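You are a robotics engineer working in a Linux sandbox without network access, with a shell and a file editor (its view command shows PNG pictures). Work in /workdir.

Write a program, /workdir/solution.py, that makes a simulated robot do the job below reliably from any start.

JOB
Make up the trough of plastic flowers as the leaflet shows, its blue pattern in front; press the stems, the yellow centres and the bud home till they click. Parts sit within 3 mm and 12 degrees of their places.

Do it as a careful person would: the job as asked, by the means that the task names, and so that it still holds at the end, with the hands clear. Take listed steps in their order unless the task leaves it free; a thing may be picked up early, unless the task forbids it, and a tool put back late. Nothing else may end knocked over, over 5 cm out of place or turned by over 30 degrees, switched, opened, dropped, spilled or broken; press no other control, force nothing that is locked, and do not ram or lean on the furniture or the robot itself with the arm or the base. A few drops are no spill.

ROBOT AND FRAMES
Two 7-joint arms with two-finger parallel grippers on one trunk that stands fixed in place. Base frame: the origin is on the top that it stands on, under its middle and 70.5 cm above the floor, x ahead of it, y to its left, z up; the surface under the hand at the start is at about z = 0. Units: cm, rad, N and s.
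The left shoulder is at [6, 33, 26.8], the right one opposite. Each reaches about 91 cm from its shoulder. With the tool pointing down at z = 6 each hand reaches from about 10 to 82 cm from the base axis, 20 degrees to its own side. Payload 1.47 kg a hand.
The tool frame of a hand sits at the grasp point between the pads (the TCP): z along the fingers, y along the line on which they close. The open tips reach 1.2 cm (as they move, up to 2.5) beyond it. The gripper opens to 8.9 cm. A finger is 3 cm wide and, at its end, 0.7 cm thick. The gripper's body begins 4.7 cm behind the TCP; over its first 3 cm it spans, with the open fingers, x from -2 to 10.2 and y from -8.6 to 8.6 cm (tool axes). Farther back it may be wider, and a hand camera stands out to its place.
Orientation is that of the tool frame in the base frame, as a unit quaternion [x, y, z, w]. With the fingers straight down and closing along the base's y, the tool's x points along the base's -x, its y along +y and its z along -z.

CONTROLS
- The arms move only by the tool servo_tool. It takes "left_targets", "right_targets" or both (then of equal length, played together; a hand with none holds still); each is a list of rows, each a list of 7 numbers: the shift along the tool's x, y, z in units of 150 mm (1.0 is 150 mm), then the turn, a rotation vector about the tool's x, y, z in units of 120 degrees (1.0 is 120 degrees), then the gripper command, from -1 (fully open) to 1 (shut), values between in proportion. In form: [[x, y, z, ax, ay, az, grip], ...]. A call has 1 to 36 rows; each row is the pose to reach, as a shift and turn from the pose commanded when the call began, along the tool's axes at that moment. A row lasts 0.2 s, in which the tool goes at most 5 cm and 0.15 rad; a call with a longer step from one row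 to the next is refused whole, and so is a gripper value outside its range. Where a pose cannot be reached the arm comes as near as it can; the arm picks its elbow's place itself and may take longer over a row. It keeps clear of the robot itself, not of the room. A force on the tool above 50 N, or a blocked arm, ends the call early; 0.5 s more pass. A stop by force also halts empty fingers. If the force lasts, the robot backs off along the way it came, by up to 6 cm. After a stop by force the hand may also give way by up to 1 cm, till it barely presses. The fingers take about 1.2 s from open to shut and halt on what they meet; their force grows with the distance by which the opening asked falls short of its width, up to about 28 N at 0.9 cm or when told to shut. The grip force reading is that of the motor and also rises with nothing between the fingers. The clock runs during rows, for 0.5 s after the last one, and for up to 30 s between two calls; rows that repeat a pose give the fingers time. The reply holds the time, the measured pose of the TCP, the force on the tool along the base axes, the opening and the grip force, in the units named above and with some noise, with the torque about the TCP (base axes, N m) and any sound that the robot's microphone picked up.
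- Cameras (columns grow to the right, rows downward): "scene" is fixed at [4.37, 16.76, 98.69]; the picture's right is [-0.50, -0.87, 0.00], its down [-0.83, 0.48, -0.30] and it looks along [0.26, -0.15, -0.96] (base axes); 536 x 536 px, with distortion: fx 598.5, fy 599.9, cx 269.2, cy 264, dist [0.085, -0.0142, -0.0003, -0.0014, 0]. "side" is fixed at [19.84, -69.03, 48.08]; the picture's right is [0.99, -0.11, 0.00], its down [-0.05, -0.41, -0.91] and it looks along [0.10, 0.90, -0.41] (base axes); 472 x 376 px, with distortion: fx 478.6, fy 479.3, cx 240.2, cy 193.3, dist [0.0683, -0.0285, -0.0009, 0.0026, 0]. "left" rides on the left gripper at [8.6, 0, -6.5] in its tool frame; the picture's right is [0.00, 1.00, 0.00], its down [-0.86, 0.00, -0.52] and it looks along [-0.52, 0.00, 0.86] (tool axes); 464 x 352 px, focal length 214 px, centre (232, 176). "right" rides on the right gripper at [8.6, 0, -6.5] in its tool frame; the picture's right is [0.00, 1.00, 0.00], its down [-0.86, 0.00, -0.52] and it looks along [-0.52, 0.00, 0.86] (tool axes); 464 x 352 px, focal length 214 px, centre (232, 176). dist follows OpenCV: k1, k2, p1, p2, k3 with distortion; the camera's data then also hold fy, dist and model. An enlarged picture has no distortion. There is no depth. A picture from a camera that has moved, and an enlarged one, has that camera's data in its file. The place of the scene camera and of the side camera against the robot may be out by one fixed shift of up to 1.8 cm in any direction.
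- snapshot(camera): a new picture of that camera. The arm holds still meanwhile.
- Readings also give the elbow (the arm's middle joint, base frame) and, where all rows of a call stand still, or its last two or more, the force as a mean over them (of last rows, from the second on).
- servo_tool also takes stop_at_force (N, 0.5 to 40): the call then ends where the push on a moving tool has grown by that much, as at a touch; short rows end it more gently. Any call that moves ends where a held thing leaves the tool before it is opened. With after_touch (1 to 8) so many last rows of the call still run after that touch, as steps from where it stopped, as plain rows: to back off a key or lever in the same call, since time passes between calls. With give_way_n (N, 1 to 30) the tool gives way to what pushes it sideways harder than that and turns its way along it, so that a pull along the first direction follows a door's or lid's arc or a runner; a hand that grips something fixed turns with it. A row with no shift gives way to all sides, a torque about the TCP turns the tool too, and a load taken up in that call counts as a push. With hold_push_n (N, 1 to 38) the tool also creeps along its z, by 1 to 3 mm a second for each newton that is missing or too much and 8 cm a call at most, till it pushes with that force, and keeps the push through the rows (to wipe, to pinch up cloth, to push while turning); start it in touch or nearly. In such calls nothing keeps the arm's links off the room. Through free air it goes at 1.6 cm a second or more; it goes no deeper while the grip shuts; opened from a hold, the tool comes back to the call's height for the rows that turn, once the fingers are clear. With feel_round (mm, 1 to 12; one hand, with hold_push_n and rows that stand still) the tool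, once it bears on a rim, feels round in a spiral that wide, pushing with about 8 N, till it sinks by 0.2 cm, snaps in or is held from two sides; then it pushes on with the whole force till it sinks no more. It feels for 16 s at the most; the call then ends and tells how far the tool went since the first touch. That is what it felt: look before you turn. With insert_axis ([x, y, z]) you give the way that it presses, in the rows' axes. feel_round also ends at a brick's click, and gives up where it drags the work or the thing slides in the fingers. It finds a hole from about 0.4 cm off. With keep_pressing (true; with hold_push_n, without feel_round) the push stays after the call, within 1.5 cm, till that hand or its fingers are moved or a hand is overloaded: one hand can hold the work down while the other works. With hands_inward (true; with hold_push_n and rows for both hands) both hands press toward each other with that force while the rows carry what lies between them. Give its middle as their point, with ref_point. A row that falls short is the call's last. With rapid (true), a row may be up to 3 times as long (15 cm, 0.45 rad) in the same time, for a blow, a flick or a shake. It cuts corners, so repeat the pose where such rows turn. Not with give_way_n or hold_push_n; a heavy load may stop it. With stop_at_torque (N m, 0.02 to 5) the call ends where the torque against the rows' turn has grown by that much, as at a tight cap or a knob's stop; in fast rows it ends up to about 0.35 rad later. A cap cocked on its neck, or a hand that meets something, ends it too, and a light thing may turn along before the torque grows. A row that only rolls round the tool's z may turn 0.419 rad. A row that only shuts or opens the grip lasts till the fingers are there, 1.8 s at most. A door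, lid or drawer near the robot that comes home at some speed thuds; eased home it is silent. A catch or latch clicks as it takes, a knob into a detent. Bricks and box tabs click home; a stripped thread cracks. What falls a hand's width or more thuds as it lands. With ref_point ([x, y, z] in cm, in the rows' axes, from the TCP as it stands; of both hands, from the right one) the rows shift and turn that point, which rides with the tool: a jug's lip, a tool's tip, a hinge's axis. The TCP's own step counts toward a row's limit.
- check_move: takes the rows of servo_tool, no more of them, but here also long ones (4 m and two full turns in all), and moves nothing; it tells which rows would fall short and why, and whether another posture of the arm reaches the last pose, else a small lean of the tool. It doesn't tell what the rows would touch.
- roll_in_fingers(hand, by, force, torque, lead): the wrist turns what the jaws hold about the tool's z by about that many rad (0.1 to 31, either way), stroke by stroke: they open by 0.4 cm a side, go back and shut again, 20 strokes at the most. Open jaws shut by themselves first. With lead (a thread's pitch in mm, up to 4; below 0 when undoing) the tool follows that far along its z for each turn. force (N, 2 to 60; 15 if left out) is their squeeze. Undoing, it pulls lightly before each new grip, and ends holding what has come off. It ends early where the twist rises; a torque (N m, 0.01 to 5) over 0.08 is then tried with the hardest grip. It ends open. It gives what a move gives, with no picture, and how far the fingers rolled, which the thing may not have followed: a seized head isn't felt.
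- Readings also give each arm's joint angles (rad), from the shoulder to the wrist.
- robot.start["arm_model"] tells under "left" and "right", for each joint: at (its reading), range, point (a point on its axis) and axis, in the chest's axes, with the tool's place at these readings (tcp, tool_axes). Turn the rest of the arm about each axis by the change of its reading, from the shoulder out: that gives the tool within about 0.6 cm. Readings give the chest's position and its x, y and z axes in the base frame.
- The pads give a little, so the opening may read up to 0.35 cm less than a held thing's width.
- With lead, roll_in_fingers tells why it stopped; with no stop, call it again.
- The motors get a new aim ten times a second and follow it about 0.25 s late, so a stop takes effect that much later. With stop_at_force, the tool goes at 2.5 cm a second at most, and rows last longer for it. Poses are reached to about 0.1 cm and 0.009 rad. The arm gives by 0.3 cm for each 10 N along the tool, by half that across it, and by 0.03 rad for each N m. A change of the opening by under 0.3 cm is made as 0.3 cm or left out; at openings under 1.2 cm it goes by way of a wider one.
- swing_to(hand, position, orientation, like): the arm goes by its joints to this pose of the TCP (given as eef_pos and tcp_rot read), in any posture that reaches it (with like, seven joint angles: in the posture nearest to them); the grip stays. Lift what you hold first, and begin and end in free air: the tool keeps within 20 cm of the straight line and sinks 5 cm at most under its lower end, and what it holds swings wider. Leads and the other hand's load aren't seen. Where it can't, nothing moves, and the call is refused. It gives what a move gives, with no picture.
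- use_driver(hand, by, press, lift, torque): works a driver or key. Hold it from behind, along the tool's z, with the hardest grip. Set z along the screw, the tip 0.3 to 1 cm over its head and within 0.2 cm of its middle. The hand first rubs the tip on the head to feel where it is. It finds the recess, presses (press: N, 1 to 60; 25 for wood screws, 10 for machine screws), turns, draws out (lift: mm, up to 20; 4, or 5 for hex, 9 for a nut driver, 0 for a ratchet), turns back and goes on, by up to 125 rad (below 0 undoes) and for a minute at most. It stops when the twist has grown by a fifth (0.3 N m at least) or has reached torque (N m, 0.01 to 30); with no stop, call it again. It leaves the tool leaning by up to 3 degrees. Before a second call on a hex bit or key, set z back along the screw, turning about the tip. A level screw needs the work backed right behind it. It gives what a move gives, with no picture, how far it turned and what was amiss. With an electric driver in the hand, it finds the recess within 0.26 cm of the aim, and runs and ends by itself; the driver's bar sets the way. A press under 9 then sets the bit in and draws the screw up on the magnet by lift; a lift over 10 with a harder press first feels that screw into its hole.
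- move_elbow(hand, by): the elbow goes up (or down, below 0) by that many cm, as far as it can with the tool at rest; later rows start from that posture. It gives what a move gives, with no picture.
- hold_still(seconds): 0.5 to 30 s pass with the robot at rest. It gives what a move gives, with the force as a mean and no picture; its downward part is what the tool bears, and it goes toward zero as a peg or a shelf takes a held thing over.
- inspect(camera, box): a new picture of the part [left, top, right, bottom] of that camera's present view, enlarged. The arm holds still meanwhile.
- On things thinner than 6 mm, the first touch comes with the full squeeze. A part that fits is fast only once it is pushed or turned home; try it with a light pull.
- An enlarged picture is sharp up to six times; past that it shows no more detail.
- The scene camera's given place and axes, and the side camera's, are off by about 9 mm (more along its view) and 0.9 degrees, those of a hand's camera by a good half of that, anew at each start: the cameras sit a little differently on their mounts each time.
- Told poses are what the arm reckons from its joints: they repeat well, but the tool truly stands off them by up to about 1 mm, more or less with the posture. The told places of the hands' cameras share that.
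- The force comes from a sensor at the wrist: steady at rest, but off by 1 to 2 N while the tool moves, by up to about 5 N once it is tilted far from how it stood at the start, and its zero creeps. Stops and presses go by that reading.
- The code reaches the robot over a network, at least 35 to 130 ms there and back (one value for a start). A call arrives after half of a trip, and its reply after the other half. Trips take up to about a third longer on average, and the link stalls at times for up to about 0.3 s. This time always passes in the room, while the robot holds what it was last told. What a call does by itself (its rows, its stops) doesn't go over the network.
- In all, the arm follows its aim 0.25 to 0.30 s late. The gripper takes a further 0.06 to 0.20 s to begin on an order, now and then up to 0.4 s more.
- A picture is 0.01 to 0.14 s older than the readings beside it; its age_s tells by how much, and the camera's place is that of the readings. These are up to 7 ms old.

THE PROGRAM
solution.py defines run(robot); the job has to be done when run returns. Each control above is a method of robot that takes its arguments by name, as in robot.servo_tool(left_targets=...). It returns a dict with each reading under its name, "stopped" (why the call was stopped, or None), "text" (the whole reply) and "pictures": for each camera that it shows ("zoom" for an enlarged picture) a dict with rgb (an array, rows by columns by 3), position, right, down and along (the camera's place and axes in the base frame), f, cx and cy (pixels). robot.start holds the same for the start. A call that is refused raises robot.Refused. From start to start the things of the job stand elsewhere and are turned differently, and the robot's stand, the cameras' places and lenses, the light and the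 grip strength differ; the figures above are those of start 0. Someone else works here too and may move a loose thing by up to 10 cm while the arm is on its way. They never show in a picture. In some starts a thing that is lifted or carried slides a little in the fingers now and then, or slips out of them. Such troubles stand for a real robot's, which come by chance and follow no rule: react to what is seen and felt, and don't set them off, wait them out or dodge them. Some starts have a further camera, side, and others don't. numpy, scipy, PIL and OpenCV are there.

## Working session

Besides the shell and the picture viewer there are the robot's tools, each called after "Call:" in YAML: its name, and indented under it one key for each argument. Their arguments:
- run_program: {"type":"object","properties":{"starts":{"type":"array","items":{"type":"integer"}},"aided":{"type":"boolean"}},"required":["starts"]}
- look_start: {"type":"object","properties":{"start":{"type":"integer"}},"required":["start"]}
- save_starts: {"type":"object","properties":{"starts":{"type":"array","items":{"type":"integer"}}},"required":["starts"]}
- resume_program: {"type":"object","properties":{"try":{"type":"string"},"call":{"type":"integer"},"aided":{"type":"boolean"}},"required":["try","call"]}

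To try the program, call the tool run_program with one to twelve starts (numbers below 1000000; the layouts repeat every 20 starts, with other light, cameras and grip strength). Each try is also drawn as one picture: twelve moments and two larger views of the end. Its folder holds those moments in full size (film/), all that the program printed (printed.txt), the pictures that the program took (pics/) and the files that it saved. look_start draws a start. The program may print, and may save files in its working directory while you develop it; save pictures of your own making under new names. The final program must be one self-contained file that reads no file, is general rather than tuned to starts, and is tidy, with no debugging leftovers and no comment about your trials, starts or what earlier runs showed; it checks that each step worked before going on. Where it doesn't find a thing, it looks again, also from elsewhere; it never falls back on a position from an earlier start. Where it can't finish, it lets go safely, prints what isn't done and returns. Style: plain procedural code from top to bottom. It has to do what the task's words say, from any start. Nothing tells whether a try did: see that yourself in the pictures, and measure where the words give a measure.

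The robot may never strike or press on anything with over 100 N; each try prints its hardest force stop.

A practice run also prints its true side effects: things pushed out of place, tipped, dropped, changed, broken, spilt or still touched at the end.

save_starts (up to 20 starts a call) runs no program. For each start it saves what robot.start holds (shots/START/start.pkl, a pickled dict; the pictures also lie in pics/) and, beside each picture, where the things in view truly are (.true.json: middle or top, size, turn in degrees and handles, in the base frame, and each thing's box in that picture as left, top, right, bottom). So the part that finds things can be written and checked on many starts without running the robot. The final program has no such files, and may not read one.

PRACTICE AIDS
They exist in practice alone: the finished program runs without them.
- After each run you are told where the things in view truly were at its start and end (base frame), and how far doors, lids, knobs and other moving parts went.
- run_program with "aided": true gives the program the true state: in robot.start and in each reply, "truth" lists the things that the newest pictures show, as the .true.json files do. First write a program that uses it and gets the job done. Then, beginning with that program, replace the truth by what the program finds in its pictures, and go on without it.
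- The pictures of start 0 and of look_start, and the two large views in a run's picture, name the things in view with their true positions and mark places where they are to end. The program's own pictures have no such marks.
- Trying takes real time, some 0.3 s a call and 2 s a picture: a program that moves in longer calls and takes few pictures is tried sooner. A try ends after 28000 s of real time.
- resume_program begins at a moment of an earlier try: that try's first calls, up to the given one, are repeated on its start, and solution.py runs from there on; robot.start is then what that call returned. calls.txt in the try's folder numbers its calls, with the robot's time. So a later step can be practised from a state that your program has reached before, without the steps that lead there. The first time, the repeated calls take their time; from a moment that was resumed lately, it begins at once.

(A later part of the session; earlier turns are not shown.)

```bash
cd /workdir; cat src/80_job.py src/50_survey.py
```

```text
# ---------------------------------------------------------------- the job

# Where to try a part that does not go on: steps aside from its aim.
POKES = ((0, 0), (1, 0), (-1, 0), (0, 1), (0, -1), (1, 1), (-1, -1), (1, -1), (-1, 1), (2, 0), (-2, 0))
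MOST_FAILURES = 7


def holding_hand():
    return next((hand for hand in HANDS if ARMS[hand]['load'] is not None), None)


def line_up(hand, hole):
    """Bring the held part in line with its seat; returns the tool's final pose, and how far above that the part meets its hole or pin."""
    load = ARMS[hand]['load']
    goal, entry = seat(load['kind'], hole)
    options = seating_stances(load, goal, surroundings(hand, all_but()), GRIPS[load['kind']][4] + 0.3)
    options = [(cost + apart(pose, tool(hand))[1] / 3, pose) for cost, pose in options if apart(pose, tool(hand))[1] < 25]
    if not options:
        raise Trouble(f"the {load['kind']} has turned in the fingers")
    final = min(options, key=lambda option: option[0])[1]
    entry -= (final @ load['grasp'])[2, 3] - goal[2, 3]
    glide(hand, shifted(final, max(tool(hand)[2, 3] - final[2, 3], entry + 1.2) * UP), pace=1.0)
    return final, entry


def lower_on(hand, hole):
    """Measure the part and its hole or pin, and thread it. A stem swivels where it catches, so it is aimed anew for each try."""
    kind = ARMS[hand]['load']['kind']
    (measure_holes if kind in RODS else measure_pin)(hand, hole)
    measure_grasp(hand)
    final, entry = line_up(hand, hole)
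    for pokes in [[poke] for poke in POKES[:1] + POKES[:5]] if kind in RODS else [POKES]:
        for height in (AIMING, 1.5) if kind in RODS else ():
            glide(hand, shifted(final, (entry + height) * UP), pace=0.5, stop_at_force=5)
            if height == AIMING:
                measure_ring(hand, hole)
            measure_grasp(hand)
            final, entry = line_up(hand, hole)
        if thread(hand, final, entry, pokes):
            return
    raise Trouble(f'the {kind} does not go on')


def put_on(hand, hole):
    """Put what the hand holds in its seat and let go. A part that slips out over its seat is looked for there first."""
    load = ARMS[hand]['load']
    kind = load['kind']
    carry_over(hand, seating_stances(load, seat(kind, hole)[0], surroundings(hand, all_but()), GRIPS[kind][4] + 0.3))
    clicks = NOW['clicks']
    try:
        lower_on(hand, hole)
        let_go(hand)
    except Lost:
        THINGS.append(load)
    load.update(hole=hole, pose=seat(kind, hole)[0], presses=0, home=kind in CLICKING and NOW['clicks'] > clicks, done=False)
    rise_clear(hand)


def plans_for(parts, goal):
    """Plans to bring each of these parts toward the goal. If there are none, the parts are looked at closely first."""
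    plans = [plan for plan in (choose_plan(thing, goal) for thing in parts) if plan]
    for thing in parts:
        if not plans and not thing.get('examined'):
            thing['examined'] = True
            examine(go_over(thing), thing)
            plans = [plan for plan in [choose_plan(thing, goal)] if plan]
    return plans


def fetch(kind, colour, hole):
    """Pick up such a part and return the hand; or, if no hold suits the part's seat, put it on a free spot for a better one."""
    goal = seat(kind, hole)[0]
    plans = plans_for([thing for thing in loose_parts() if (thing['kind'], thing['colour']) == (kind, colour)], goal)
    if not plans:
        raise Trouble(f'no {colour} {kind} is in sight and within reach')
    # A part that lies high is in the way, and goes first.
    plan = pick_up(min(plans, key=lambda plan: plan['cost'] - 4 * middle_of(plan['thing'])[2]), goal)
    if not plan['direct']:
        put_down(plan['hand'])
    return holding_hand()


def bring_out(thing):
    """Move a part to a free spot while that can be done: a centre, to stand it up; any part that the flowers would put out of reach."""
    turn = max(k for k, line in enumerate(LEAFLET) if line[0] == thing['kind'])
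    gone = [kind for kind, _, _ in LEAFLET[:turn] if kind != thing['kind']]
    while not thing.get('handy') and thing.setdefault('moves', 0) < 4:
        plans = plans_for([thing], None) if thing['kind'] == 'centre' and tilt(thing['pose']) > 30 else []
        if not plans or tilt(plans[0]['put'][0] @ plans[0]['hold']['grasp']) > 45:
            then = [other for other in all_but(thing) if 'hole' in other or other['kind'] not in gone] + still_to_come(LEAFLET[:turn])
            thing['handy'] = bool(choose_plan(thing, None, others=then))
            plans = [] if thing['handy'] else plans or plans_for([thing], None)
        if not plans:
            return
        thing['moves'] += 1
        hand = pick_up(plans[0], None)['hand']
        put_down(hand)
        examine(hand, thing)


def fit_part(kind, colour, hole):
    """Do one line of the leaflet, or what is left of it. A part that sits badly counts as loose again, if a hand can get it."""
    hand = None
    if not in_place(kind, hole):
        hand = holding_hand() or fetch(kind, colour, hole)
        if not hand:
            return
        put_on(hand, hole)
    thing = in_place(kind, hole)
    if kind not in RODS and not sits_well(hand or go_over(thing), thing):
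        if choose_plan(thing, None):
            del thing['hole']
            raise Trouble(f'the {colour} {kind} does not sit as it should')
        print(f'The {colour} {kind} of hole {hole + 1} may not sit as it should, and no hand can get at it.')
    if kind in CLICKING and not thing['home']:
        press(thing)
    thing['done'] = True


def take_stock():
    """Look over the whole bench anew: drop what is no longer where it was, and search for what is missing."""
    views = []
    for hand in HANDS[::-1]:
        places = go_to_lookouts(hand)
        if ARMS[hand]['load'] is None:
            set_gap(hand, WIDEST)
        for x, y in places:
            glide(hand, lookout(hand, x, y))
            views.append(look(hand, half_of_bench(hand, x), 0))
    trough = the_trough()
    pose, score = find_trough(views, points_of(seated()))
    pose = min((pose, pose @ turned('z', 180)), key=lambda twin: apart(twin, trough['pose'])[1])
    note('trough', pose[:3, 3], heading(pose), score, trough['pose'][:3, 3])
    if score > 13 and np.dot(apart(pose, trough['pose']), [1, 0.15]) > 0.9:
        move_things([trough, *seated()], trough['pose'], pose)
    for thing in loose_parts():
        blind, others = without(views, thing['colour'], thing)
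        share = fit(SHAPES[thing['kind']], thing['colour'], thing['pose'], blind, others, doubt=(0.1, 0.1, 0.1, 3, 3, 3), reaches=(0.3, 0.2))[1]
        if share < 0.35:
            note('gone', thing['kind'], thing['colour'], share)
            forget(thing)
    known = len(THINGS)
    find_rods(views)
    find_parts(views)
    note('found', [(thing['kind'], thing['colour'], middle_of(thing), round(tilt(thing['pose']))) for thing in THINGS[known:]], missing())


def recover(line, failures):
    """Get clear after a setback and look the bench over. A part that is wanted stays in the hand for a second try."""
    for hand in HANDS:
        with suppress(Lost):
            check_grip(hand)
        rise_clear(hand)
    load = ARMS[holding_hand()]['load'] if holding_hand() else None
    wanted = load and (load['kind'], load['colour']) == line[:2] and not in_place(line[0], line[2])
    keep = wanted and (failures != 4 if load['kind'] in RODS else failures % 2)
    if not keep or failures > 2:
        take_stock()
    if load and not keep:
        put_down(holding_hand())


def is_done(line):
    thing = in_place(line[0], line[2])
    return bool(thing and thing['done'])


def next_line(failures):
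    """The first line of the leaflet that is not done, has not failed too often and has all that is under it done."""
    for k, line in enumerate(LEAFLET):
        if not is_done(line) and failures[line] < MOST_FAILURES and all(is_done(below) for below in LEAFLET[:k] if below[2] == line[2]):
            return line
    return None


def follow_leaflet():
    """Work through the lines; after a setback, recover and take up the first line that is not done."""
    failures, rounds, upset = Counter(), Counter(), False
    while line := next_line(failures):
        rounds[line] += 1
        NOW['whim'] = 2. * max(failures[line] - 1, rounds[line] / 2 - 2, 0)
        try:
            if upset:
                recover(line, failures[line])
            upset = False
            if failures[line] < 3 and not holding_hand() and not in_place(line[0], line[2]):
                for thing in loose_parts():
                    if thing['kind'] not in RODS + line[:1]:
                        bring_out(thing)
            if next_line(failures) == line:
                fit_part(*line)
        except SETBACKS as trouble:
            note('TROUBLE', trouble)
            print(f'{line[1]} {line[0]}: {trouble}')
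            failures[line] += 1
            upset = True
            if isinstance(trouble, Lost):
                doubt_flowers()
        failures[line] += rounds[line] > 2 * MOST_FAILURES


def face_trough():
    """Set the trough on the middle of the board with its blue pattern toward the robot, unless it stands about so."""
    trough, usual = the_trough(), NOW['bench'] @ frame(BOARD_TOP * UP) @ turned('z', -90)
    if np.less(apart(trough['pose'], usual), (8, 20)).all():
        return
    others, rim = cKDTree(points_of(all_but(trough))), thinned(SHAPES['trough']['cloud'], 1)
    goal = max((shifted(usual, by) for by in level_grid((0, 0), (5, 5), 1, 0).reshape(-1, 3)),
               key=lambda pose: min(others.query(carry(pose, rim))[0].min(), 3) - 0.1 * apart(pose, usual)[0])
    plan = choose_plan(trough, goal)
    if not plan:
        raise Trouble('there is no hold for the trough')
    hand = pick_up(plan, goal)['hand']
    put_down(hand, goal)
    measure_holes(hand, 1)


def empty_hands():
    """Set down whatever is still held, on a free spot or else straight below."""
    for hand in HANDS:
        with suppress(*SETBACKS):
            check_grip(hand)
            rise_clear(hand)
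            if ARMS[hand]['load'] is not None and ARMS[hand]['load']['kind'] != 'trough':
                put_down(hand)
        if ARMS[hand]['load'] is not None:
            for _ in range(5):
                if slide(hand, -10 * UP, pace=0.4, stop_at_force=3)['stopped']:
                    break
            let_go(hand)
            slide(hand, 10 * UP, pace=1.0, stop_at_force=8)


def set_up():
    """Survey the bench and turn the trough to the front; anew, and from other places, if that fails."""
    for failures in range(5):
        NOW['whim'] = 2. * failures
        try:
            survey()
            if failures < 3:
                face_trough()
            break
        except SETBACKS as trouble:
            note('TROUBLE', trouble)
            print(f'setting up: {trouble}')
            empty_hands()
    else:
        raise Trouble('the things on the bench were not found')
    note('missing', missing())
    if missing():
        NOW['whim'] = 4.
        with suppress(*SETBACKS):
            take_stock()


def run(robot):
    for state in (NOW, ARMS, THINGS):
        state.clear()
    NOW.update(robot=robot, read=robot.start, settled=True, clicks=0, whim=0., shunned=Counter(), chance=np.random.default_rng(0))
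    try:
        get_ready()
        set_up()
        follow_leaflet()
        empty_hands()
        for hand in HANDS:
            park(hand)
    except SETBACKS as trouble:
        print(f'Stopped: {trouble}.')
    for kind, colour, hole in LEAFLET:
        if not is_done((kind, colour, hole)):
            print(f'Not done: the {colour} {kind} of hole {hole + 1}.')

# ---------------------------------------------------------------- finding the bench and the trough

def level_grid(middle, half, step, height):
    x, y = np.meshgrid(*(m + step * np.arange(-round(h / step), round(h / step) + 1) for m, h in zip(middle, half)), indexing='ij')
    return np.stack([x, y, np.full(x.shape, float(height))], -1)


def votes(view, colour, grid, others=(), zones=()):
    """For each point of a grid: 1 where the view shows the colour, -1 where not, 0 where hidden."""
    return (2 * sample(likeness(view, colour), pixels(view, grid)[0]) - 1) * in_sight(view, grid, others, zones)


def best_match(grid, layers, reach, yaws):
    """The level pose at which patterns, functions of x and y, best match their maps of votes."""
    step = grid[1, 0, 0] - grid[0, 0, 0]
    patch = level_grid((0, 0), (reach, reach), step, 0)
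    best = (-np.inf, None)
    for yaw in yaws:
        x, y, _ = np.moveaxis(carry(turned('z', -yaw), patch), -1, 0)
        score = sum(cv2.filter2D(found.astype(np.float32), -1, pattern(x, y).astype(np.float32), borderType=cv2.BORDER_CONSTANT)
                    for found, pattern in layers) * step ** 2
        if score.max() > best[0]:
            best = score.max(), frame(grid.reshape(-1, 3)[score.argmax()]) @ turned('z', yaw)
    return best


def find_bench(views):
    """The bench frame, from the wooden board's outline."""
    grid = level_grid((38, 10), (40, 65), 0.7, BOARD_TOP)
    wood = sum(votes(view, 'wood', grid) + 0.5 * sum(votes(view, colour, grid) + in_sight(view, grid) for colour in COLOURS)
               for view in views)

    def board(x, y):
        out = np.maximum(abs(x - 3) - 14.5, abs(y) - 27)
        return np.where(out < 0, np.where(out > -3, 1, 0.3), np.where(out < 3, -1, 0))

    score, pose = best_match(grid, [(np.clip(wood, -1, 1), board)], 37, range(-20, 21, 2))
    if score < 350:
        raise Trouble('the board was not found')
    return shifted(pose, -BOARD_TOP * UP)


def find_trough(views, others=()):
    """The trough's pose to about half a centimetre, from its rim and the rings round its holes."""
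    grid = level_grid(NOW['bench'][:2, 3], (28, 36), 0.25, BOARD_TOP + SOIL)
    zones = on_bench(FURNITURE)
    wood = sum(votes(view, 'wood', grid + 0.3 * UP, others, zones) for view in views) / len(views)
    dark = sum(votes(view, 'dark', grid, others, zones) for view in views) / len(views)

    def rim(x, y):
        out = np.maximum(abs(x) - 10.58, abs(y) - 3.92)
        return np.where(abs(out) < 0.22, -1.0, 0) + np.where((out < -0.5) & (out > -1.4), 0.5, 0)

    def rings(x, y):
        near = np.min([np.hypot(x - a, y - b) for a, b, _ in HOLES], axis=0)
        return np.where(near < 0.7, 2.0, 0) - np.where((near > 1) & (near < 1.4), 1.0, 0)

    score, pose = best_match(grid, [(wood, rim), (dark, rings)], 12, range(0, 360, 3))
    return shifted(pose, -SOIL * UP), score


def ring_spots(view, trough):
    """For each empty hole that the view shows, its number and its place in the picture."""
    radius = np.linalg.norm(level_grid((0, 0), (1.1, 1.1), 0.02, 0), axis=2)
    pattern = np.interp(radius, [0.48, 0.56, 0.6, 0.66, 0.76, 0.84], [0.3, 0.75, 0.75, 0.45, 0.45, 1]).astype(np.float32)
    found = []
    for k, hole in enumerate(carry(trough, HOLES)):
        grid = level_grid(hole[:2], (2.6, 2.6), 0.02, hole[2])
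        light = sample(view['smooth'].mean(2), pixels(view, grid)[0])
        light = np.clip(light, 0.3 * np.median(light), 1.15 * np.median(light))
        score = cv2.matchTemplate(light, pattern, cv2.TM_CCOEFF_NORMED)
        middle = grid[55:-55, 55:-55].reshape(-1, 3)[score.argmax()]
        if score.max() > 0.85 and in_sight(view, level_grid(middle[:2], (1, 1), 1, hole[2])).all():
            found.append((k, pixels(view, middle)[0]))
    return found


def measure_mount(hand, ring_views, finger_views):
    """Find how the camera truly sits on the hand; returns the trough's pose as this hand sees it.

    The rings, seen from places that differ by shifts alone, tell how the camera is turned;
    its own finger pads tell how it is shifted.
    """
    arm = ARMS[hand]
    guess = find_trough(ring_views)[0]
    seen = [(view, k, spot) for view in ring_views for k, spot in ring_spots(view, guess)]
    if len(seen) < 8:
        raise Trouble('the holes of the trough were not found')
    shift = np.zeros(3)

    def misses(x):
        arm['mount'] = nudged(frame(shift), np.r_[0, 0, 0, x[:3]])
        trough = nudged(guess, x[3:])
        return np.r_[np.ravel([(pixels(view, carry(trough, HOLES[k]))[0] - spot) / view['f'] * 3000 for view, k, spot in seen]),
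                     x[:3] / 0.01, x[6:8] / 0.003]

    least_squares(misses, np.zeros(9), loss='cauchy')
    brightest = dict(in_tool(finger_views[0]), smooth=np.max([view['smooth'] for view in finger_views], axis=0), maps={})
    form = pads(brightest['gap'])
    pose, share = max((fit(form, 'dark', frame(depth * LENS[:3, 2]), [brightest], doubt=(2, 2, 2, 0.01, 0.01, 0.01),
                           reaches=(reach, reach, 0.5, 0.4, 0.3, 0.2, 0.1, 0.06), fingers=False)
                       for depth in np.linspace(-2.1, 2.1, 7) for reach in (0.6, 1.3)), key=lambda result: result[1])
    if share < 0.5:
        raise Trouble(f'the {hand} camera does not make out its fingers')
    shift = -pose[:3, 3] @ LENS[:3, :3]
    solved = least_squares(misses, np.zeros(9), loss='cauchy').x
    misses(solved)
    return nudged(guess, solved[3:])


def lookout(hand, x, y, height=38.):
    """The tool pose from which the camera looks down on this place of the bench."""
    axes = downward(205 if hand == 'left' else 170, 18)
    return shifted(axes, carry(NOW['bench'], [x, y, height]) - carry(axes, LENS[:3, 3]))


def half_of_bench(hand, x):
    """Corners of the patch that a hand's camera searches from the lookouts at this x."""
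    y = 15 if hand == 'left' else -15
    return carry(NOW['bench'], [[x + a, y + b, 0] for a in (-13, 15) for b in (-18, 18)])


def go_to_lookouts(hand):
    """Bring the hand to the first of four lookouts over its half of the bench, and list them."""
    park(HANDS[hand == 'left'])
    side = 1 if hand == 'left' else -1
    for (ahead, aside), whim in product(((0, 0), (0, -3), (-3, -3), (0, 6), (-5, -6), (0, 12)), sorted({min(NOW['whim'], 4), 0}, reverse=True)):
        dx, dy = NOW['chance'].uniform(-1, 1, 2) * whim
        places = [(x + ahead + dx, side * (y + aside) + dy) for x, y in ((-9, 2), (-9, 15), (7, 15), (7, 2))]
        poses = [lookout(hand, x, y) for x, y in places]
        if len(best_postures(hand, poses, surroundings(hand, all_but()))[0]) and go_to(hand, poses):
            return places
    raise Trouble(f'the {hand} hand cannot get over the bench')


def get_ready():
    """Find the bench in the first pictures and lift the hands clear of it."""
    start = NOW['read']
    read_arms(start)
    for hand in HANDS:
        ARMS[hand]['cast'] = colour_cast(start['pictures'][hand]['rgb'])
        ARMS[hand]['view'] = as_view(start['pictures'][hand], hand)
    NOW['bench'] = find_bench([as_view(start['pictures']['scene'])] + [ARMS[hand]['view'] for hand in HANDS])
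    NOW['unknown'] = [(frame([3, 0, 0]), (18, 27, 10)), (frame([13.5, 0, 0]), (5, 14, 22))]
    choose_parking(1.3)
    for hand in HANDS:
        slide(hand, 8 * UP, pace=2)


def survey():
    """Look the bench over with each hand, measuring its camera's seat on the way, and find the trough and the parts."""
    views, wholes, trough = [], [], None
    for hand in HANDS[::-1]:
        places = go_to_lookouts(hand)
        order('hold_still', seconds=0.5)
        picture = order('snapshot', camera=hand)['pictures'][hand]
        ARMS[hand]['cast'] = colour_cast(picture['rgb'])
        wholes.append(as_view(picture, hand))
        NOW['bench'] = find_bench(wholes)
        trough = find_trough(wholes)[0] if trough is None else trough
        set_gap(hand, 5)
        ring_views, finger_views = [], []
        for x, y in places:
            glide(hand, lookout(hand, x, y))
            views.append(look(hand, half_of_bench(hand, x), 0))
            ring_views.append(look(hand, carry(trough, HOLES), 4))
            finger_views.append(look(hand, carry(tool(hand), [[1.5, 3.5, 2.4], [1.5, -3.5, 2.4], [-1.5, 0, 2.4]]), 0.8))
        trough = measure_mount(hand, ring_views, finger_views)
    board = fit(SHAPES['board'], 'wood', NOW['bench'], views + wholes, doubt=(2, 2, 0.01, 0.01, 0.01, 3), reaches=(2, 1.5, 1, 0.6, 0.4))[0]
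    NOW['bench'] = board
    choose_parking(2.9)
    THINGS[:] = [dict(kind='trough', colour='grey', pose=frame([*trough[:2, 3], BOARD_TOP]) @ turned('z', heading(trough)))]
    find_rods(views + wholes)
    place_rack()
    NOW['unknown'] = []
    find_parts(views)
```

```bash
cd /workdir; cat src/40_see.py; cat dev/lib.py; cat dev/mc.py; cat dev/mkx.sh dev/t11.py; cat dev/log.py
```

```text
# ---------------------------------------------------------------- seeing

LENS = frame([8.63, 0, -6.52]) @ turned('y', -31.15) @ turned('z', 90)
# Each colour is a stretch of (log red/green, log green/blue), from pale to deep.
HUES = [('green', (-0.17, 0.20), (-0.80, 1.00)), ('green', (-0.30, 0.27), (-1.00, 0.78)),
        ('red', (0.55, 0.04), (1.50, -0.03)), ('pink', (0.27, -0.15), (1.30, -0.70)),
        ('orange', (0.33, 0.62), (0.85, 1.20)), ('yellow', (0.09, 0.72), (0.13, 1.60)),
        ('wood', (0.09, 0.20), (0.15, 0.42)), ('grey', (0.02, 0.00), (-0.08, 0.03)),
        ('room', (-0.20, 0.05), (-0.70, 0.22)), ('room', (-0.25, -0.08), (-1.40, -0.30))]
COLOURS = ('green', 'red', 'pink', 'orange', 'yellow')
WOOD = np.array([0.13, 0.28])
WHITE = 205   # so much blue is only in what is white
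SHARP = 0.15
NEAR = (0.35, 0.3, 0.2, 0.12, 0.08)   # how far a fit searches, round by round, from a good guess


def chroma(rgb):
    logs = np.log(rgb + 10.)
    return logs[..., :2] - logs[..., 1:]


def colour_cast(rgb):
    """How far the board's colour in this picture lies from its usual one."""
    values = chroma(rgb[::3, ::3].astype(np.float32))[rgb[::3, ::3].max(2) > 50]
    middle = WOOD
    for _ in range(10):
        near = values[np.linalg.norm(values - middle, axis=1) < 0.13]
        if len(near) < 300:
            return np.zeros(2)
        middle = near.mean(0)
    return middle - WOOD


def likeness(view, colour):
    """For each pixel, from 0 to 1, how surely it has this colour."""
    if colour not in view['maps']:
        smooth = view['smooth']
        light = smooth.mean(2)
        usual = np.percentile(light[::4, ::4], 70)
        if colour == 'dark':
            lead = (0.58 * usual - light) / (0.05 * usual + 1)
        else:
            glare = np.clip((smooth[..., :2].min(2, keepdims=True) - 220) / 26, 0, 1)
            values = (chroma(smooth) - view['cast'].astype(np.float32)) * (1 + glare * np.float32([0, 1.8]))
            own, other = np.full((2, *light.shape), 9, np.float32)
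            for name, pale, deep in HUES:
                x, y = values[..., 0] - pale[0], values[..., 1] - pale[1]
                dx, dy = deep[0] - pale[0], deep[1] - pale[1]
                share = np.clip((x * dx + y * dy) / (dx * dx + dy * dy), 0, 1)
                nearest = own if name == colour else other
                np.minimum(nearest, np.hypot(x - share * dx, y - share * dy), out=nearest)
            lead = np.minimum((other - own) / 0.035, (smooth.max(2) - 14) / 3)
            if colour == 'wood':
                lead = np.minimum(lead, (WHITE - smooth[..., 2]) / 4)
            if colour == 'yellow':
                lead = np.where(glare[..., 0] > 0, np.maximum(lead, 0), lead)
        view['maps'][colour] = (0.5 + 0.5 * np.tanh(lead / 2)).astype(np.float32)
    return view['maps'][colour]


def as_view(picture, hand=None):
    told = frame(picture['position'], np.array([picture['right'], picture['down'], picture['along']]).T)
    if hand:
        axes = Rotation.from_matrix([tool(hand)[:3, :3], (told @ inv(LENS))[:3, :3]]).mean().as_matrix()
        told = frame(tool(hand)[:3, 3], axes) @ LENS
    return dict(hand=hand, told=told, f=picture['f'], centre=np.array([picture['cx'], picture['cy']]) - 0.5,
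                size=np.array(picture['rgb'].shape[1::-1]), maps={}, dist=picture.get('dist', (0, 0)),
                smooth=cv2.GaussianBlur(picture['rgb'].astype(np.float32), (0, 0), 0.9),
                cast=ARMS[hand]['cast'] if hand else colour_cast(picture['rgb']),
                gap=opening(hand) if hand else None)


def view_from(hand, pose):
    """The whole view that the hand's camera would have with the tool at this pose."""
    return dict(ARMS[hand]['view'], told=pose @ LENS, gap=opening(hand))


def look(hand, points=None, margin=1.0):
    """A new view from the hand's camera, enlarged to these points and a margin round them."""
    if not NOW['settled']:
        order('hold_still', seconds=0.5)
    if points is None:
        return as_view(order('snapshot', camera=hand)['pictures'][hand], hand)
    whole = view_from(hand, tool(hand))
    spots, depth = pixels(whole, points)
    rim = (margin * whole['f'] / depth)[:, None]
    low, high = np.clip((spots - rim).min(0), 0, whole['size']), np.clip((spots + rim).max(0), 0, whole['size'])
    half = whole['size'] * np.clip(((high - low) / whole['size']).max(), 1 / 6, 0.99) / 2
    middle = np.clip((low + high) / 2, half, whole['size'] - half)
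    box = np.round(np.r_[middle - half, middle + half]).astype(int).tolist()
    return as_view(order('inspect', camera=hand, box=box)['pictures']['zoom'], hand)


def eye(view):
    """The camera's true pose, from the told one and its measured seat on the hand."""
    return view['told'] @ ARMS[view['hand']]['mount'] if view['hand'] else view['told']


def tool_in(view):
    return view['told'] @ inv(LENS)


def in_tool(view):
    """The same view with the tool frame as its world, for what rides with the hand."""
    return dict(view, told=LENS)


def pixels(view, points):
    """Where points fall in a view, and their depth."""
    seen = carry(inv(eye(view)), points)
    depth = np.maximum(seen[..., 2], 0.5)
    flat = seen[..., :2] / depth[..., None]
    square = np.minimum((flat ** 2).sum(-1, keepdims=True), 2)
    return flat * (1 + view['dist'][0] * square + view['dist'][1] * square ** 2) * view['f'] + view['centre'], depth


def within(view, spots, border=0):
    return ((spots > border) & (spots < view['size'] - 1 - border)).all(-1)


def sample(image, spots):
    return cv2.remap(image, np.clip(spots, -9, 9999).astype(np.float32), None, cv2.INTER_LINEAR)


def silhouette(view, form, pose, scale=1.0):
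    spots = (pixels(view, carry(pose, form['points']))[0] + 0.5) * scale - 0.5
    mask = np.zeros((view['size'][::-1] * scale).astype(int), np.uint8)
    for corners in np.round(np.clip(spots, -2e4, 2e4) * 8).astype(np.int32)[form['faces']]:
        cv2.fillConvexPoly(mask, corners, 1, shift=3)
    return mask


def outline(view, form, pose, count=200):
    """Points of a shape that lie on its outline in a view, and the outward directions there."""
    spots = pixels(view, carry(pose, form['points']))[0]
    a, b, c = spots[form['faces']].transpose(1, 0, 2)
    facing = (b - a)[:, 0] * (c - a)[:, 1] > (b - a)[:, 1] * (c - a)[:, 0]
    one, two = form['beside'].T
    edges = form['edges'][(facing[one] != facing[two]) | (one == two)]
    lines = spots[edges[:, 1]] - spots[edges[:, 0]]
    ends = np.r_[0, np.cumsum(np.minimum(np.linalg.norm(lines, axis=1), 3000))]
    marks = np.arange(0.5, ends[-1], 2.5)
    k = np.searchsorted(ends, marks) - 1
    share = ((marks - ends[k]) / (ends[k + 1] - ends[k]))[:, None]
    points = form['points'][edges[k, 0]] * (1 - share) + form['points'][edges[k, 1]] * share
    spots, across = pixels(view, carry(pose, points))[0], unit(lines[k] @ [[0, 1], [-1, 0]])
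    keep = np.flatnonzero(within(view, spots, 7))
    mask = silhouette(view, form, pose)
    left, right = (mask[tuple(np.round(spots[keep] + s * across[keep]).astype(int).T[::-1])].astype(int) for s in (-2, 2))
    across[keep] *= (left - right)[:, None]
    keep = keep[left != right]
    keep = keep[np.linspace(0, len(keep) - 1, min(count, len(keep))).astype(int)]
    return points[keep], across[keep]


def finger_zones(gap):
    tip, y = tip_reach(gap), gap / 2
    zones = [(frame([0, 0, -12]), (3, 5.3, 7.7))]
    for side in (1, -1):
        zones += [(frame([0, side * (y + 0.35), tip - 2.05]), (1.56, 0.41, 2.11)),
                  (frame([0, side * (y + 1.0), tip - 2.4]), (0.81, 0.36, 1.76)),
                  (frame([0, side * (y + 2.2), tip - 7]), (2.15, 2.1, 3.15))]
    return zones


def in_sight(view, points, others=(), zones=(), fingers=True):
    """Which points the camera sees past its own fingers, the points of other things and zones."""
    spots, depth = pixels(view, points)
    free = within(view, spots, 1)
    if 'blind' in view:
        free[free] = view['blind'][tuple(spots[free].round().astype(int).T[::-1])] == 0
    if fingers and view['hand']:
        zones = [*zones, *((tool_in(view) @ pose, half) for pose, half in finger_zones(view['gap']))]
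    for pose, half in zones:
        origin = carry(inv(pose), eye(view)[:3, 3])
        rays = carry(inv(pose), points) - origin + 1e-9
        a, b = (-np.array(half) - origin) / rays, (half - origin) / rays
        enter, leave = np.minimum(a, b).max(-1), np.maximum(a, b).min(-1)
        free &= ~((enter < leave) & (enter < 1) & (leave > 0))
    if len(others) and free.any():
        cell = 0.15 * view['f'] / np.median(depth[free])
        near, theirs = pixels(view, others)
        shown = within(view, near, -cell)
        nearest = np.full((view['size'] / cell).astype(int) + 4, 999, np.float32)
        np.minimum.at(nearest, tuple((near[shown] / cell + 1).astype(int).T), theirs[shown])
        nearest = cv2.erode(nearest, np.ones((3, 3)))
        free[free] = nearest[tuple((spots[free] / cell + 1).astype(int).T)] > depth[free] - 0.2
    return free


def blind_to(view, things):
    """The same view without the places where these things are, be they in front or behind."""
    blind = np.zeros(view['size'][::-1], np.uint8)
    for thing in things:
        form = SHAPES[thing['kind']]
        spot, depth = pixels(view, carry(thing['pose'], form['middle']))
        if depth > 3 and within(view, spot, -2 * form['radius'] * view['f'] / depth):
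            width = 2 * int(0.22 * view['f'] / depth + 1.5) + 1
            blind |= cv2.dilate(silhouette(view, form, thing['pose']), np.ones((width, width)))
    return dict(view, blind=blind)


def find_edges(view, colour, spots, across, reach, any_edge):
    """How far out from each spot the colour ends, in pixels, and whether it plainly does.

    With any_edge, a sharp change of shade counts too, though for less.
    """
    steps = np.arange(-reach - 5, reach + 6)
    line = spots[:, None] + steps[:, None] * across[:, None]
    aside = across[:, None] @ [[0, 1], [-1, 0]]
    shade = sum(sample(view['smooth'], line + s * aside) for s in (-1, 0, 1)) / 3
    slope = np.linalg.norm(np.gradient(np.sqrt(shade + 20), axis=1), axis=2)
    alike = ndimage.uniform_filter1d(sample(likeness(view, colour), line), 3, axis=1)
    drop = alike[:, 1:-9] - alike[:, 9:-1]
    if colour == 'green':
        vivid = ndimage.uniform_filter1d(np.linalg.norm(chroma(shade), axis=2), 3, axis=1)
        drop = np.maximum(drop, alike[:, 1:-9] * (vivid[:, 1:-9] - vivid[:, 9:-1]))
    drop = np.maximum(drop, 0.35 * any_edge * (slope[:, 5:-5] > SHARP))
    peak = (slope[:, 5:-5] >= slope[:, 4:-6]) & (slope[:, 5:-5] >= slope[:, 6:-4])
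    score = peak * np.sqrt(slope[:, 5:-5]) * (drop > 0.3) * drop * within(view, line[:, 5:-5], 5) / (1 + (steps[5:-5] / reach) ** 2)
    rows, best = np.arange(len(spots)), score.argmax(1)
    before, at, after = (slope[rows, best + 5 + s] for s in (-1, 0, 1))
    return best - reach + np.clip((after - before) / (2 * (2 * at - before - after) + 1e-6), -0.5, 0.5), score.max(1) > 0


def fit(form, colour, pose, views, others=(), doubt=(1, 1, 1, 20, 20, 20), reaches=(0.7, 0.5, 0.3, 0.2, 0.12, 0.08),
        fingers=True, pivot=None, stretch=1e-4, any_edge=False):
    """Move a shape till its outline lies on the edges of its colour in all the views.

    doubt is how far off the given pose may be along and about the axes of the pivot, a frame on the shape,
    and stretch how far off its size may be. Each view may also show the outline a little shifted or swollen.
    Returns the pose and the share of the visible outline that was found.
    """
    pivot = frame(form['middle']) if pivot is None else pivot
    start, change, drift = pose @ pivot, np.zeros(7), np.zeros((len(views), 3))
    prior = 1 / np.r_[doubt[:3], np.radians(doubt[3:]), stretch, [0.025] * drift.size] ** 2

    def placed(by):
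        return nudged(start, by[:6]) @ np.diag([*[1 + by[6]] * 3, 1]) @ inv(pivot)

    found = 0.
    for reach in reaches:
        rows, gaps, weights, good, total = [], [], [], 0, 0
        now, varied = placed(change), [placed(change + step) for step in np.eye(7) * 1e-4]
        for k, view in enumerate(views):
            points, across = outline(view, form, now)
            free = in_sight(view, carry(now, points), others, fingers=fingers)
            points, across = points[free], across[free]
            if len(points) < 8:
                continue
            spots, depth = pixels(view, carry(now, points))
            size = depth / view['f']
            spots_now = spots + (drift[k, :2] + drift[k, 2] * across) / size[:, None]
            gap, plain = find_edges(view, colour, spots_now, across, int(np.clip(reach / size.mean(), 2, 70)), any_edge)
            row = np.zeros((len(points), len(prior)))
            for j, other in enumerate(varied):
                row[:, j] = ((pixels(view, carry(other, points))[0] - spots) * across).sum(1) * size / 1e-4
            row[:, 7 + 3 * k:10 + 3 * k] = np.c_[across, np.ones(len(points))]
            rows.append(row[plain])
            gaps.append((gap * size)[plain])
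            weights.append(np.full(plain.sum(), 40 / max(len(points), 60) / (0.012 + 0.2 * size.mean()) ** 2))
            good += (plain & (abs(gap) * size < 0.04 + size)).sum()
            total += len(points)
        if not total or sum(map(len, gaps)) < 8:
            return pose, 0.
        rows, gaps, weights = np.vstack(rows), np.concatenate(gaps), np.concatenate(weights)
        step, state = np.zeros(len(prior)), np.r_[change, drift.ravel()]
        for width in reach * np.array([0.6, 0.4, 0.25, 0.2]):
            trust = weights / (1 + ((gaps - rows @ step) / width) ** 2) ** 2
            step = np.linalg.solve(rows.T * trust @ rows + np.diag(prior), rows.T * trust @ gaps - prior * state)
        change, drift, found = change + step[:7], drift + step[7:].reshape(-1, 3), good / total
    return nudged(start, change[:6]) @ inv(pivot), found
import sys,os,pickle,json,time
os.chdir('/workdir')
def load_src(*names):
    for n in names: exec(compile(open(f'src/{n}.py').read(),n,'exec'),globals())
import glob
load_src(*[os.path.basename(f)[:-3] for f in sorted(glob.glob('src/*.py'))])
np.set_printoptions(suppress=True,linewidth=200,precision=3)
CAL={'left':([-0.137,0.599,-0.192],[-0.289,0.195,-0.317]),'right':([-0.548,0.447,0.88],[-0.203,-0.086,-0.054])}
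def setup(n=0):
    st=pickle.load(open(f'shots/{n}/start.pkl','rb'));NOW['read']=st;read_arms(st)
    for h in HANDS:
        ARMS[h]['cast']=colour_cast(st['pictures'][h]['rgb'])
        if n==0: ARMS[h]['mount']=frame(LENS[:3,:3].T@CAL[h][0],Rotation.from_rotvec(np.radians(CAL[h][1])).as_matrix())
    return st
def V(d):
    if 'rgb' not in d: d['rgb']=cv2.imdecode(d['jpg'],1)
    NOW['read']=d['read'];return as_view(d,d['hand'])
def draw(view,form,pose,colour=None,others=(),k=1.0,gam=0.8,text=''):
    im=(255*(np.clip(view['smooth'][:,:,::-1],0,255)/255)**gam).astype(np.uint8);im=cv2.resize(im,None,fx=k,fy=k,interpolation=cv2.INTER_CUBIC)
    pts=carry(pose,outline(view,form,pose,600)[0])
    if len(pts):
        fr=in_sight(view,pts,others)
        for u,f in zip(pixels(view,pts)[0],fr): cv2.circle(im,tuple(np.round(((u+.5)*k-.5)*8).astype(int).tolist()),4,(255,255,255) if f else (255,0,0),-1,cv2.LINE_AA,3)
    cv2.putText(im,text,(3,14),0,0.5,(0,255,255),1)
    return im
def sheet(ims,cols,out='dev/v.png'):
    H=max(i.shape[0] for i in ims);W=max(i.shape[1] for i in ims)
    ims=[np.pad(i,((0,H-i.shape[0]),(0,W-i.shape[1]),(0,0))) for i in ims]
    while len(ims)%cols: ims.append(ims[0]*0)
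    cv2.imwrite(out,np.vstack([np.hstack(ims[j:j+cols]) for j in range(0,len(ims),cols)]))
def ps(p): return f"{p[:3,3]} tilt {tilt(p):.1f} hd {heading(p):.1f}"
def truth(n):
    d={}
    for f in glob.glob(f'shots/{n}/pics/*.true.json'):
        for t in json.load(open(f))['things']: d[(t['name'],tuple(t['centre']))]=t
    return list(d.values())
def true_bench(n):
    t=[t for t in truth(n) if t['name']=='long green stem'][0]['centre'];return np.array([t[0]-13.5,t[1]+2.5])
def setup(n=0):
    st=pickle.load(open(f'shots/{n}/start.pkl','rb'));NOW['read']=st;read_arms(st);NOW['bench']=frame([*true_bench(n),0])
    for h in HANDS:
        ARMS[h]['cast']=colour_cast(st['pictures'][h]['rgb']);ARMS[h]['view']=as_view(st['pictures'][h],h)
        if n==0: ARMS[h]['mount']=frame(LENS[:3,:3].T@MIX[h][0],Rotation.from_rotvec(np.radians(MIX[h][1])).as_matrix())
    return st
MIX={'left':([-0.094,0.567,-0.048],[-0.402,0.253,-0.485]),'right':([-0.517,0.302,0.951],[-0.248,0.145,0.015])}
def survey_log(n):
    setup(n%20);L=pickle.load(open(sorted(glob.glob(f'runs/01[789]_start{n}/log.pkl'))[-1],'rb'))
    for h in HANDS: ARMS[h]['mount'],ARMS[h]['cast']=L[-1][h]
    vs=[V(d) for d in L[:-1]];NOW['unknown']=[]
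    return vs,[vs[k] for k in(1,4,6,8,12,15,17,19)]
DEBUG=1
def replay(run):
    """log of a run: returns (pictures, end); call at(entry) to restore the things"""
    d=run if '/' in str(run) else os.path.dirname(sorted(glob.glob(f'runs/*_start{run}/log.pkl'))[-1])
    n=int(d.split('start')[-1]);setup(n%20);L=pickle.load(open(d+'/log.pkl','rb'));E=L[-1]
    for h in HANDS: ARMS[h]['mount'],ARMS[h]['cast']=E['arms'][h]
    NOW.update(bench=E['bench'],unknown=[],clicks=0,whim=0.,chance=np.random.default_rng(0))
    NOW['shunned']=Counter();choose_parking(2.9)
    return L[:-1],E
def surroundings0(hand):
    import copy
    return surroundings(hand,[])
def at(L,e,count):
    THINGS[:]=[dict(t) for t in e['things']]
    for h in HANDS:
        ARMS[h]['load']=None
        if e['load'][h]: ARMS[h]['load']=next(t for t in THINGS if t['kind']==e['load'][h]['kind'] and np.allclose(t['pose'],e['load'][h]['pose']))
    return [V(d) for d in L[e['n']-count:e['n']]]
def note(*a): pass
def calls(E,t0,t1): return [c for c in E['calls'] if t0<=c[2]['time']<=t1]
def things_at(E,t):
    e=([v for v in E['views'] if v['time']<=t] or E['views'][:1])[-1]
    THINGS[:]=[dict(x) for x in e['things']]
    for h in HANDS: ARMS[h]['load']=None
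def tru(L,t,name=''):
    d=[d for d in L if d['read']['time']<=t and d.get('truth')][-1]
    return d['read']['time'],[(x['name'],x['centre'],x['yaw'],x['tilt']) for x in d['truth'] if name in x['name']]
exec(open('/workdir/dev/why2.py').read())
seed=int(sys.argv[1]);T=float(sys.argv[2]);rng0=np.random.default_rng(seed);t0=time.time();out=[]
def case(k):
    r=np.random.default_rng(k);n=r.choice([1,3,9,4,5,10,18]);line=int(r.integers(3,18));world(n,line);kind,colour,hole=LEAFLET[line]
    t=[t for t in THINGS if (t['kind'],t['colour'])==(kind,colour) and 'hole' not in t][0];F=SHAPES[kind]
    ot=cKDTree(points_of([o for o in all_but(t)]))
    for _ in range(999):
        p=carry(B,[r.uniform(-13,16),r.uniform(-18,18),0]);u=r.random()
        sl=(0 if u<.2 else 90 if u<.9 else 180) if kind=='centre' else (0 if u<.5 else 180 if u<.85 or kind!='leaf' else 78)
        P=resting(kind,frame(p)@turned('z',r.uniform(0,360))@turned('x',sl)@turned('z',0 if kind=='leaf' else r.uniform(0,360))@frame(-F['middle']))
        c=carry(P,F['cloud']);g=ground(c,0)
        if np.ptp(g)<0.1 and ot.query(c[c[:,2]>g.max()+.3])[0].min()>0.12: break
    t['pose']=P
    return t,seat(kind,hole)[0],(k,int(n),kind,hole,sl,(middle_of(t)-B[:3,3]).round(1).tolist())
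if __name__=='__main__':
  for k in (range(seed,seed+9999) if len(sys.argv)<4 else map(int,sys.argv[3:])):
    if time.time()-t0>T: break
    t,goal,d=case(k);t1=time.time();p=choose_plan(t,goal)
    print(d,'NONE' if not p else ('direct' if p['direct'] else 'stage')+f" c{p['cost']:.0f} w{p['hold']['width']:.1f}",f'{time.time()-t1:.0f}s',flush=True)
#!/bin/bash
cd /workdir; cat src/*.py dev/log.py dev/$1.py > solution.py; python -m py_compile solution.py
import traceback
_run=run
def run(robot):
    try: _run(robot);say('END swings',NOW.get('swings'))
    except Exception: say(traceback.format_exc()[-900:]);print(traceback.format_exc()[-300:])
    finally: finish()

import pickle,time
LOG=[];CALLS=[];_order=order
def order(control,**a):
    try: r=_order(control,**a)
    except Trouble as e:
        say('REFUSED',str(e)[:330],*([joints_now(a['hand']),np.array(a['like'])] if 'like' in a else []));raise
    if 'left_eef_pos' in r: CALLS.append((control,a,{k:v for k,v in r.items() if k not in('pictures','truth','arm_model')}))
    extra=[l for l in r.get('text','').split('\n') if l and not l.startswith(('left_','right_','chest','time','left joints','right joints','heard','picture','zoom'))]
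    if control=='swing_to' and (r['stopped'] or abs(joints_now(a['hand'])-a['like']).max()>0.25): say('SWING',r['stopped'],joints_now(a['hand']),np.array(a['like']))
    extra=[l for l in extra if 'hardest' not in l and 'so far' not in l]
    if control=='check_move' and 'short' in r['text']: say('CHECK',r['text'][:200],tool(list(a)[0][:-8])[:3,3])
    if control=='swing_to': NOW['swings']=NOW.get('swings',0)+1
    if control=='servo_tool' and extra and not (r['stopped'] and 'force' in r['stopped'] and 'stop_at_force' in a): say('TEXT',r['stopped'],str(extra)[:260])
    if any(l.startswith('heard') for l in r.get('text','').split('\n')): say([l for l in r['text'].split('\n') if l.startswith('heard')])
    if control in('snapshot','inspect'):
        d=dict(list(r['pictures'].values())[0] if control=='snapshot' else r['pictures']['zoom']);d['tag']=NOW.get('tag','');d['hand']=a['camera'];d['truth']=r.get('truth')
        d['read']={k:v for k,v in NOW['read'].items() if k not in('pictures','text','truth','arm_model')}
        d['jpg']=cv2.imencode('.jpg',d.pop('rgb'),[1,97,cv2.IMWRITE_JPEG_SAMPLING_FACTOR,cv2.IMWRITE_JPEG_SAMPLING_FACTOR_444])[1];LOG.append(d)
    return r
def dump(): pickle.dump(LOG,open('log.pkl','wb'))
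def attempt(f,*a,**k):
    try: f(*a,**k);return True
    except Trouble as e: print('FAIL',str(e)[:200])
def brief(tag,hand):
    r=NOW['read'];extra=[l for l in r['text'].split('\n') if l and not l.startswith(('left_','right_','chest','time','left joints','right joints','stopped in'))]
    print(tag,round(r['time'],1),np.array(r[hand+'_eef_pos']),'F',np.array(r[hand+'_contact_force']),'gap',round(r[hand+'_finger_gap'],2),r[hand+'_grasp_force'],(r['stopped'] or '')[:40],extra or '')
def watch(hand,P,dist,yaw,lean,up=-8.):
    R=downward(yaw,lean);a=np.radians(31.2+up);pose=shifted(R,np.array(P)-carry(R,[8.6,0,-6.5]+dist*np.array([-np.sin(a),0,np.cos(a)])))
    if hand_room([pose],carried_balls(hand),surroundings(hand,all_but()))[0]<1: raise Trouble('no room')
    go_to(hand,[pose])
np.set_printoptions(suppress=True,linewidth=200,precision=2)
NOTES=open('notes.txt','w') if __import__('os').getcwd()!='/workdir' else None
VIEWS=[]
def say(*a): print(f"{NOW['read']['time']:.0f}",*a,file=NOTES,flush=True)
def _lean(P): return round(np.degrees(np.arctan2(P[2,0],-P[2,2])))
def _yaw(P): return round(np.degrees(np.arctan2(P[0,1],-P[1,1])))%360
def _shot(tag,views,form,pose,old):
    ims=[]
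    for v in views:
        im=np.ascontiguousarray(np.clip(v['smooth'][:,:,::-1],0,255).astype(np.uint8))
        if 'blind' in v: im[::3,::3][v['blind'][::3,::3]>0]=(255,0,0)
        for u in pixels(v,carry(pose,outline(v,form,pose,160)[0]))[0]: cv2.circle(im,tuple(np.round(u*8).astype(int).tolist()),6,(255,255,255),-1,cv2.LINE_AA,3)
        cv2.putText(im,f"{NOW['read']['time']:.0f} {tag}",(3,14),0,0.5,(0,255,255),1);ims.append(im)
    for k,im in enumerate(ims): cv2.imwrite(f"n_{NOW['read']['time']:06.1f}_{tag.split()[0]}_{k}.jpg",im)
    VIEWS.append(dict(tag=tag,time=NOW['read']['time'],n=len(LOG),pose=pose,old=old,things=[{k:v for k,v in t.items()} for t in THINGS],load={h:ARMS[h]['load'] and dict(ARMS[h]['load']) for h in HANDS}))
def note(what,*a):
    if what in('examine','pin','holes','grasp'):
        t,pose,share,views=a[:4];tag=f"{what}-{t['kind']} s{share:.2f}"+(f" w{a[5]:.2f}" if len(a)>5 else '')
        if pose is None: say(tag);return
        m=SHAPES[t['kind']]['middle'] if what!='pin' else SHAPES[t['kind']]['height']*UP
        if what=='grasp': m=0*m
        d=carry(pose,m)-carry(t['pose'],m);r=np.degrees(Rotation.from_matrix(pose[:3,:3]@t['pose'][:3,:3].T).as_rotvec())
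        say(tag,carry(pose,m),'d',d,'r',r.round(0),f"T{tilt(pose):.0f}" if what=='examine' else f"gap {opening(views[0]['hand'])}" if what=='grasp' else '');_shot(tag,views,a[4] if len(a)>4 else SHAPES[t['kind']],pose,t['pose'])
    elif what=='moved':
        c,s,p,new,views=a
        if s>0.3:
            say('MOVED?',c,f'{s:.2f}',p,[(t['kind'],t['colour'],middle_of(t),round(tilt(t['pose']))) for t in new])
            _shot(f'moved-{c}',without(views,c)[0],SHAPES['centre'],frame(p),frame(p))
    elif what=='grip':
        h,p,t=a;say('GRIP',t['kind'],t['colour'],h,f"c{p['cost']:.0f} lean {_lean(tool(h))} yaw {_yaw(tool(h))} w{p['hold']['width']:.2f} gap {opening(h)} F{NOW['read'][h+'_grasp_force']}",force(h),'off',(tool(h)-p['way'][0])[:3,3],'seat' if p['direct'] else 'stage')
    elif what=='thread':
        h,o,left,entry,aim=a;say('thread',o,f'left {left:.2f} entry {entry:.2f} lean {_lean(aim)} yaw {_yaw(aim)}','off',(tool(h)-aim)[:2,3],force(h))
    elif what=='push':
        h,s,b,n,c=a;say('push',n,c,force(h),(tool(h)-s)[:3,3])
    elif what=='down':
        h,t=a;say('down',t['pose'][:3,3],f'lean {_lean(tool(h))} yaw {_yaw(tool(h))}',force(h))
    elif what=='seat':
        t,g=a;o=inv(g)@t['pose'];say('SEAT',t['kind'],t['hole'],o[:3,3],f"T{tilt(o):.0f} spin {wrapped(heading(o),SHAPES[t['kind']]['period']):.0f}",t.get('home'))
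    elif what=='TROUBLE' and not isinstance(a[0],Trouble): say(what,__import__('traceback').format_exc()[-700:])
    else: say(what,*a)
def finish():
    LOG.append(dict(tag='end',arms={h:(ARMS[h]['mount'],ARMS[h].get('cast')) for h in HANDS},bench=NOW.get('bench'),views=VIEWS,things=THINGS,calls=CALLS));dump()
```

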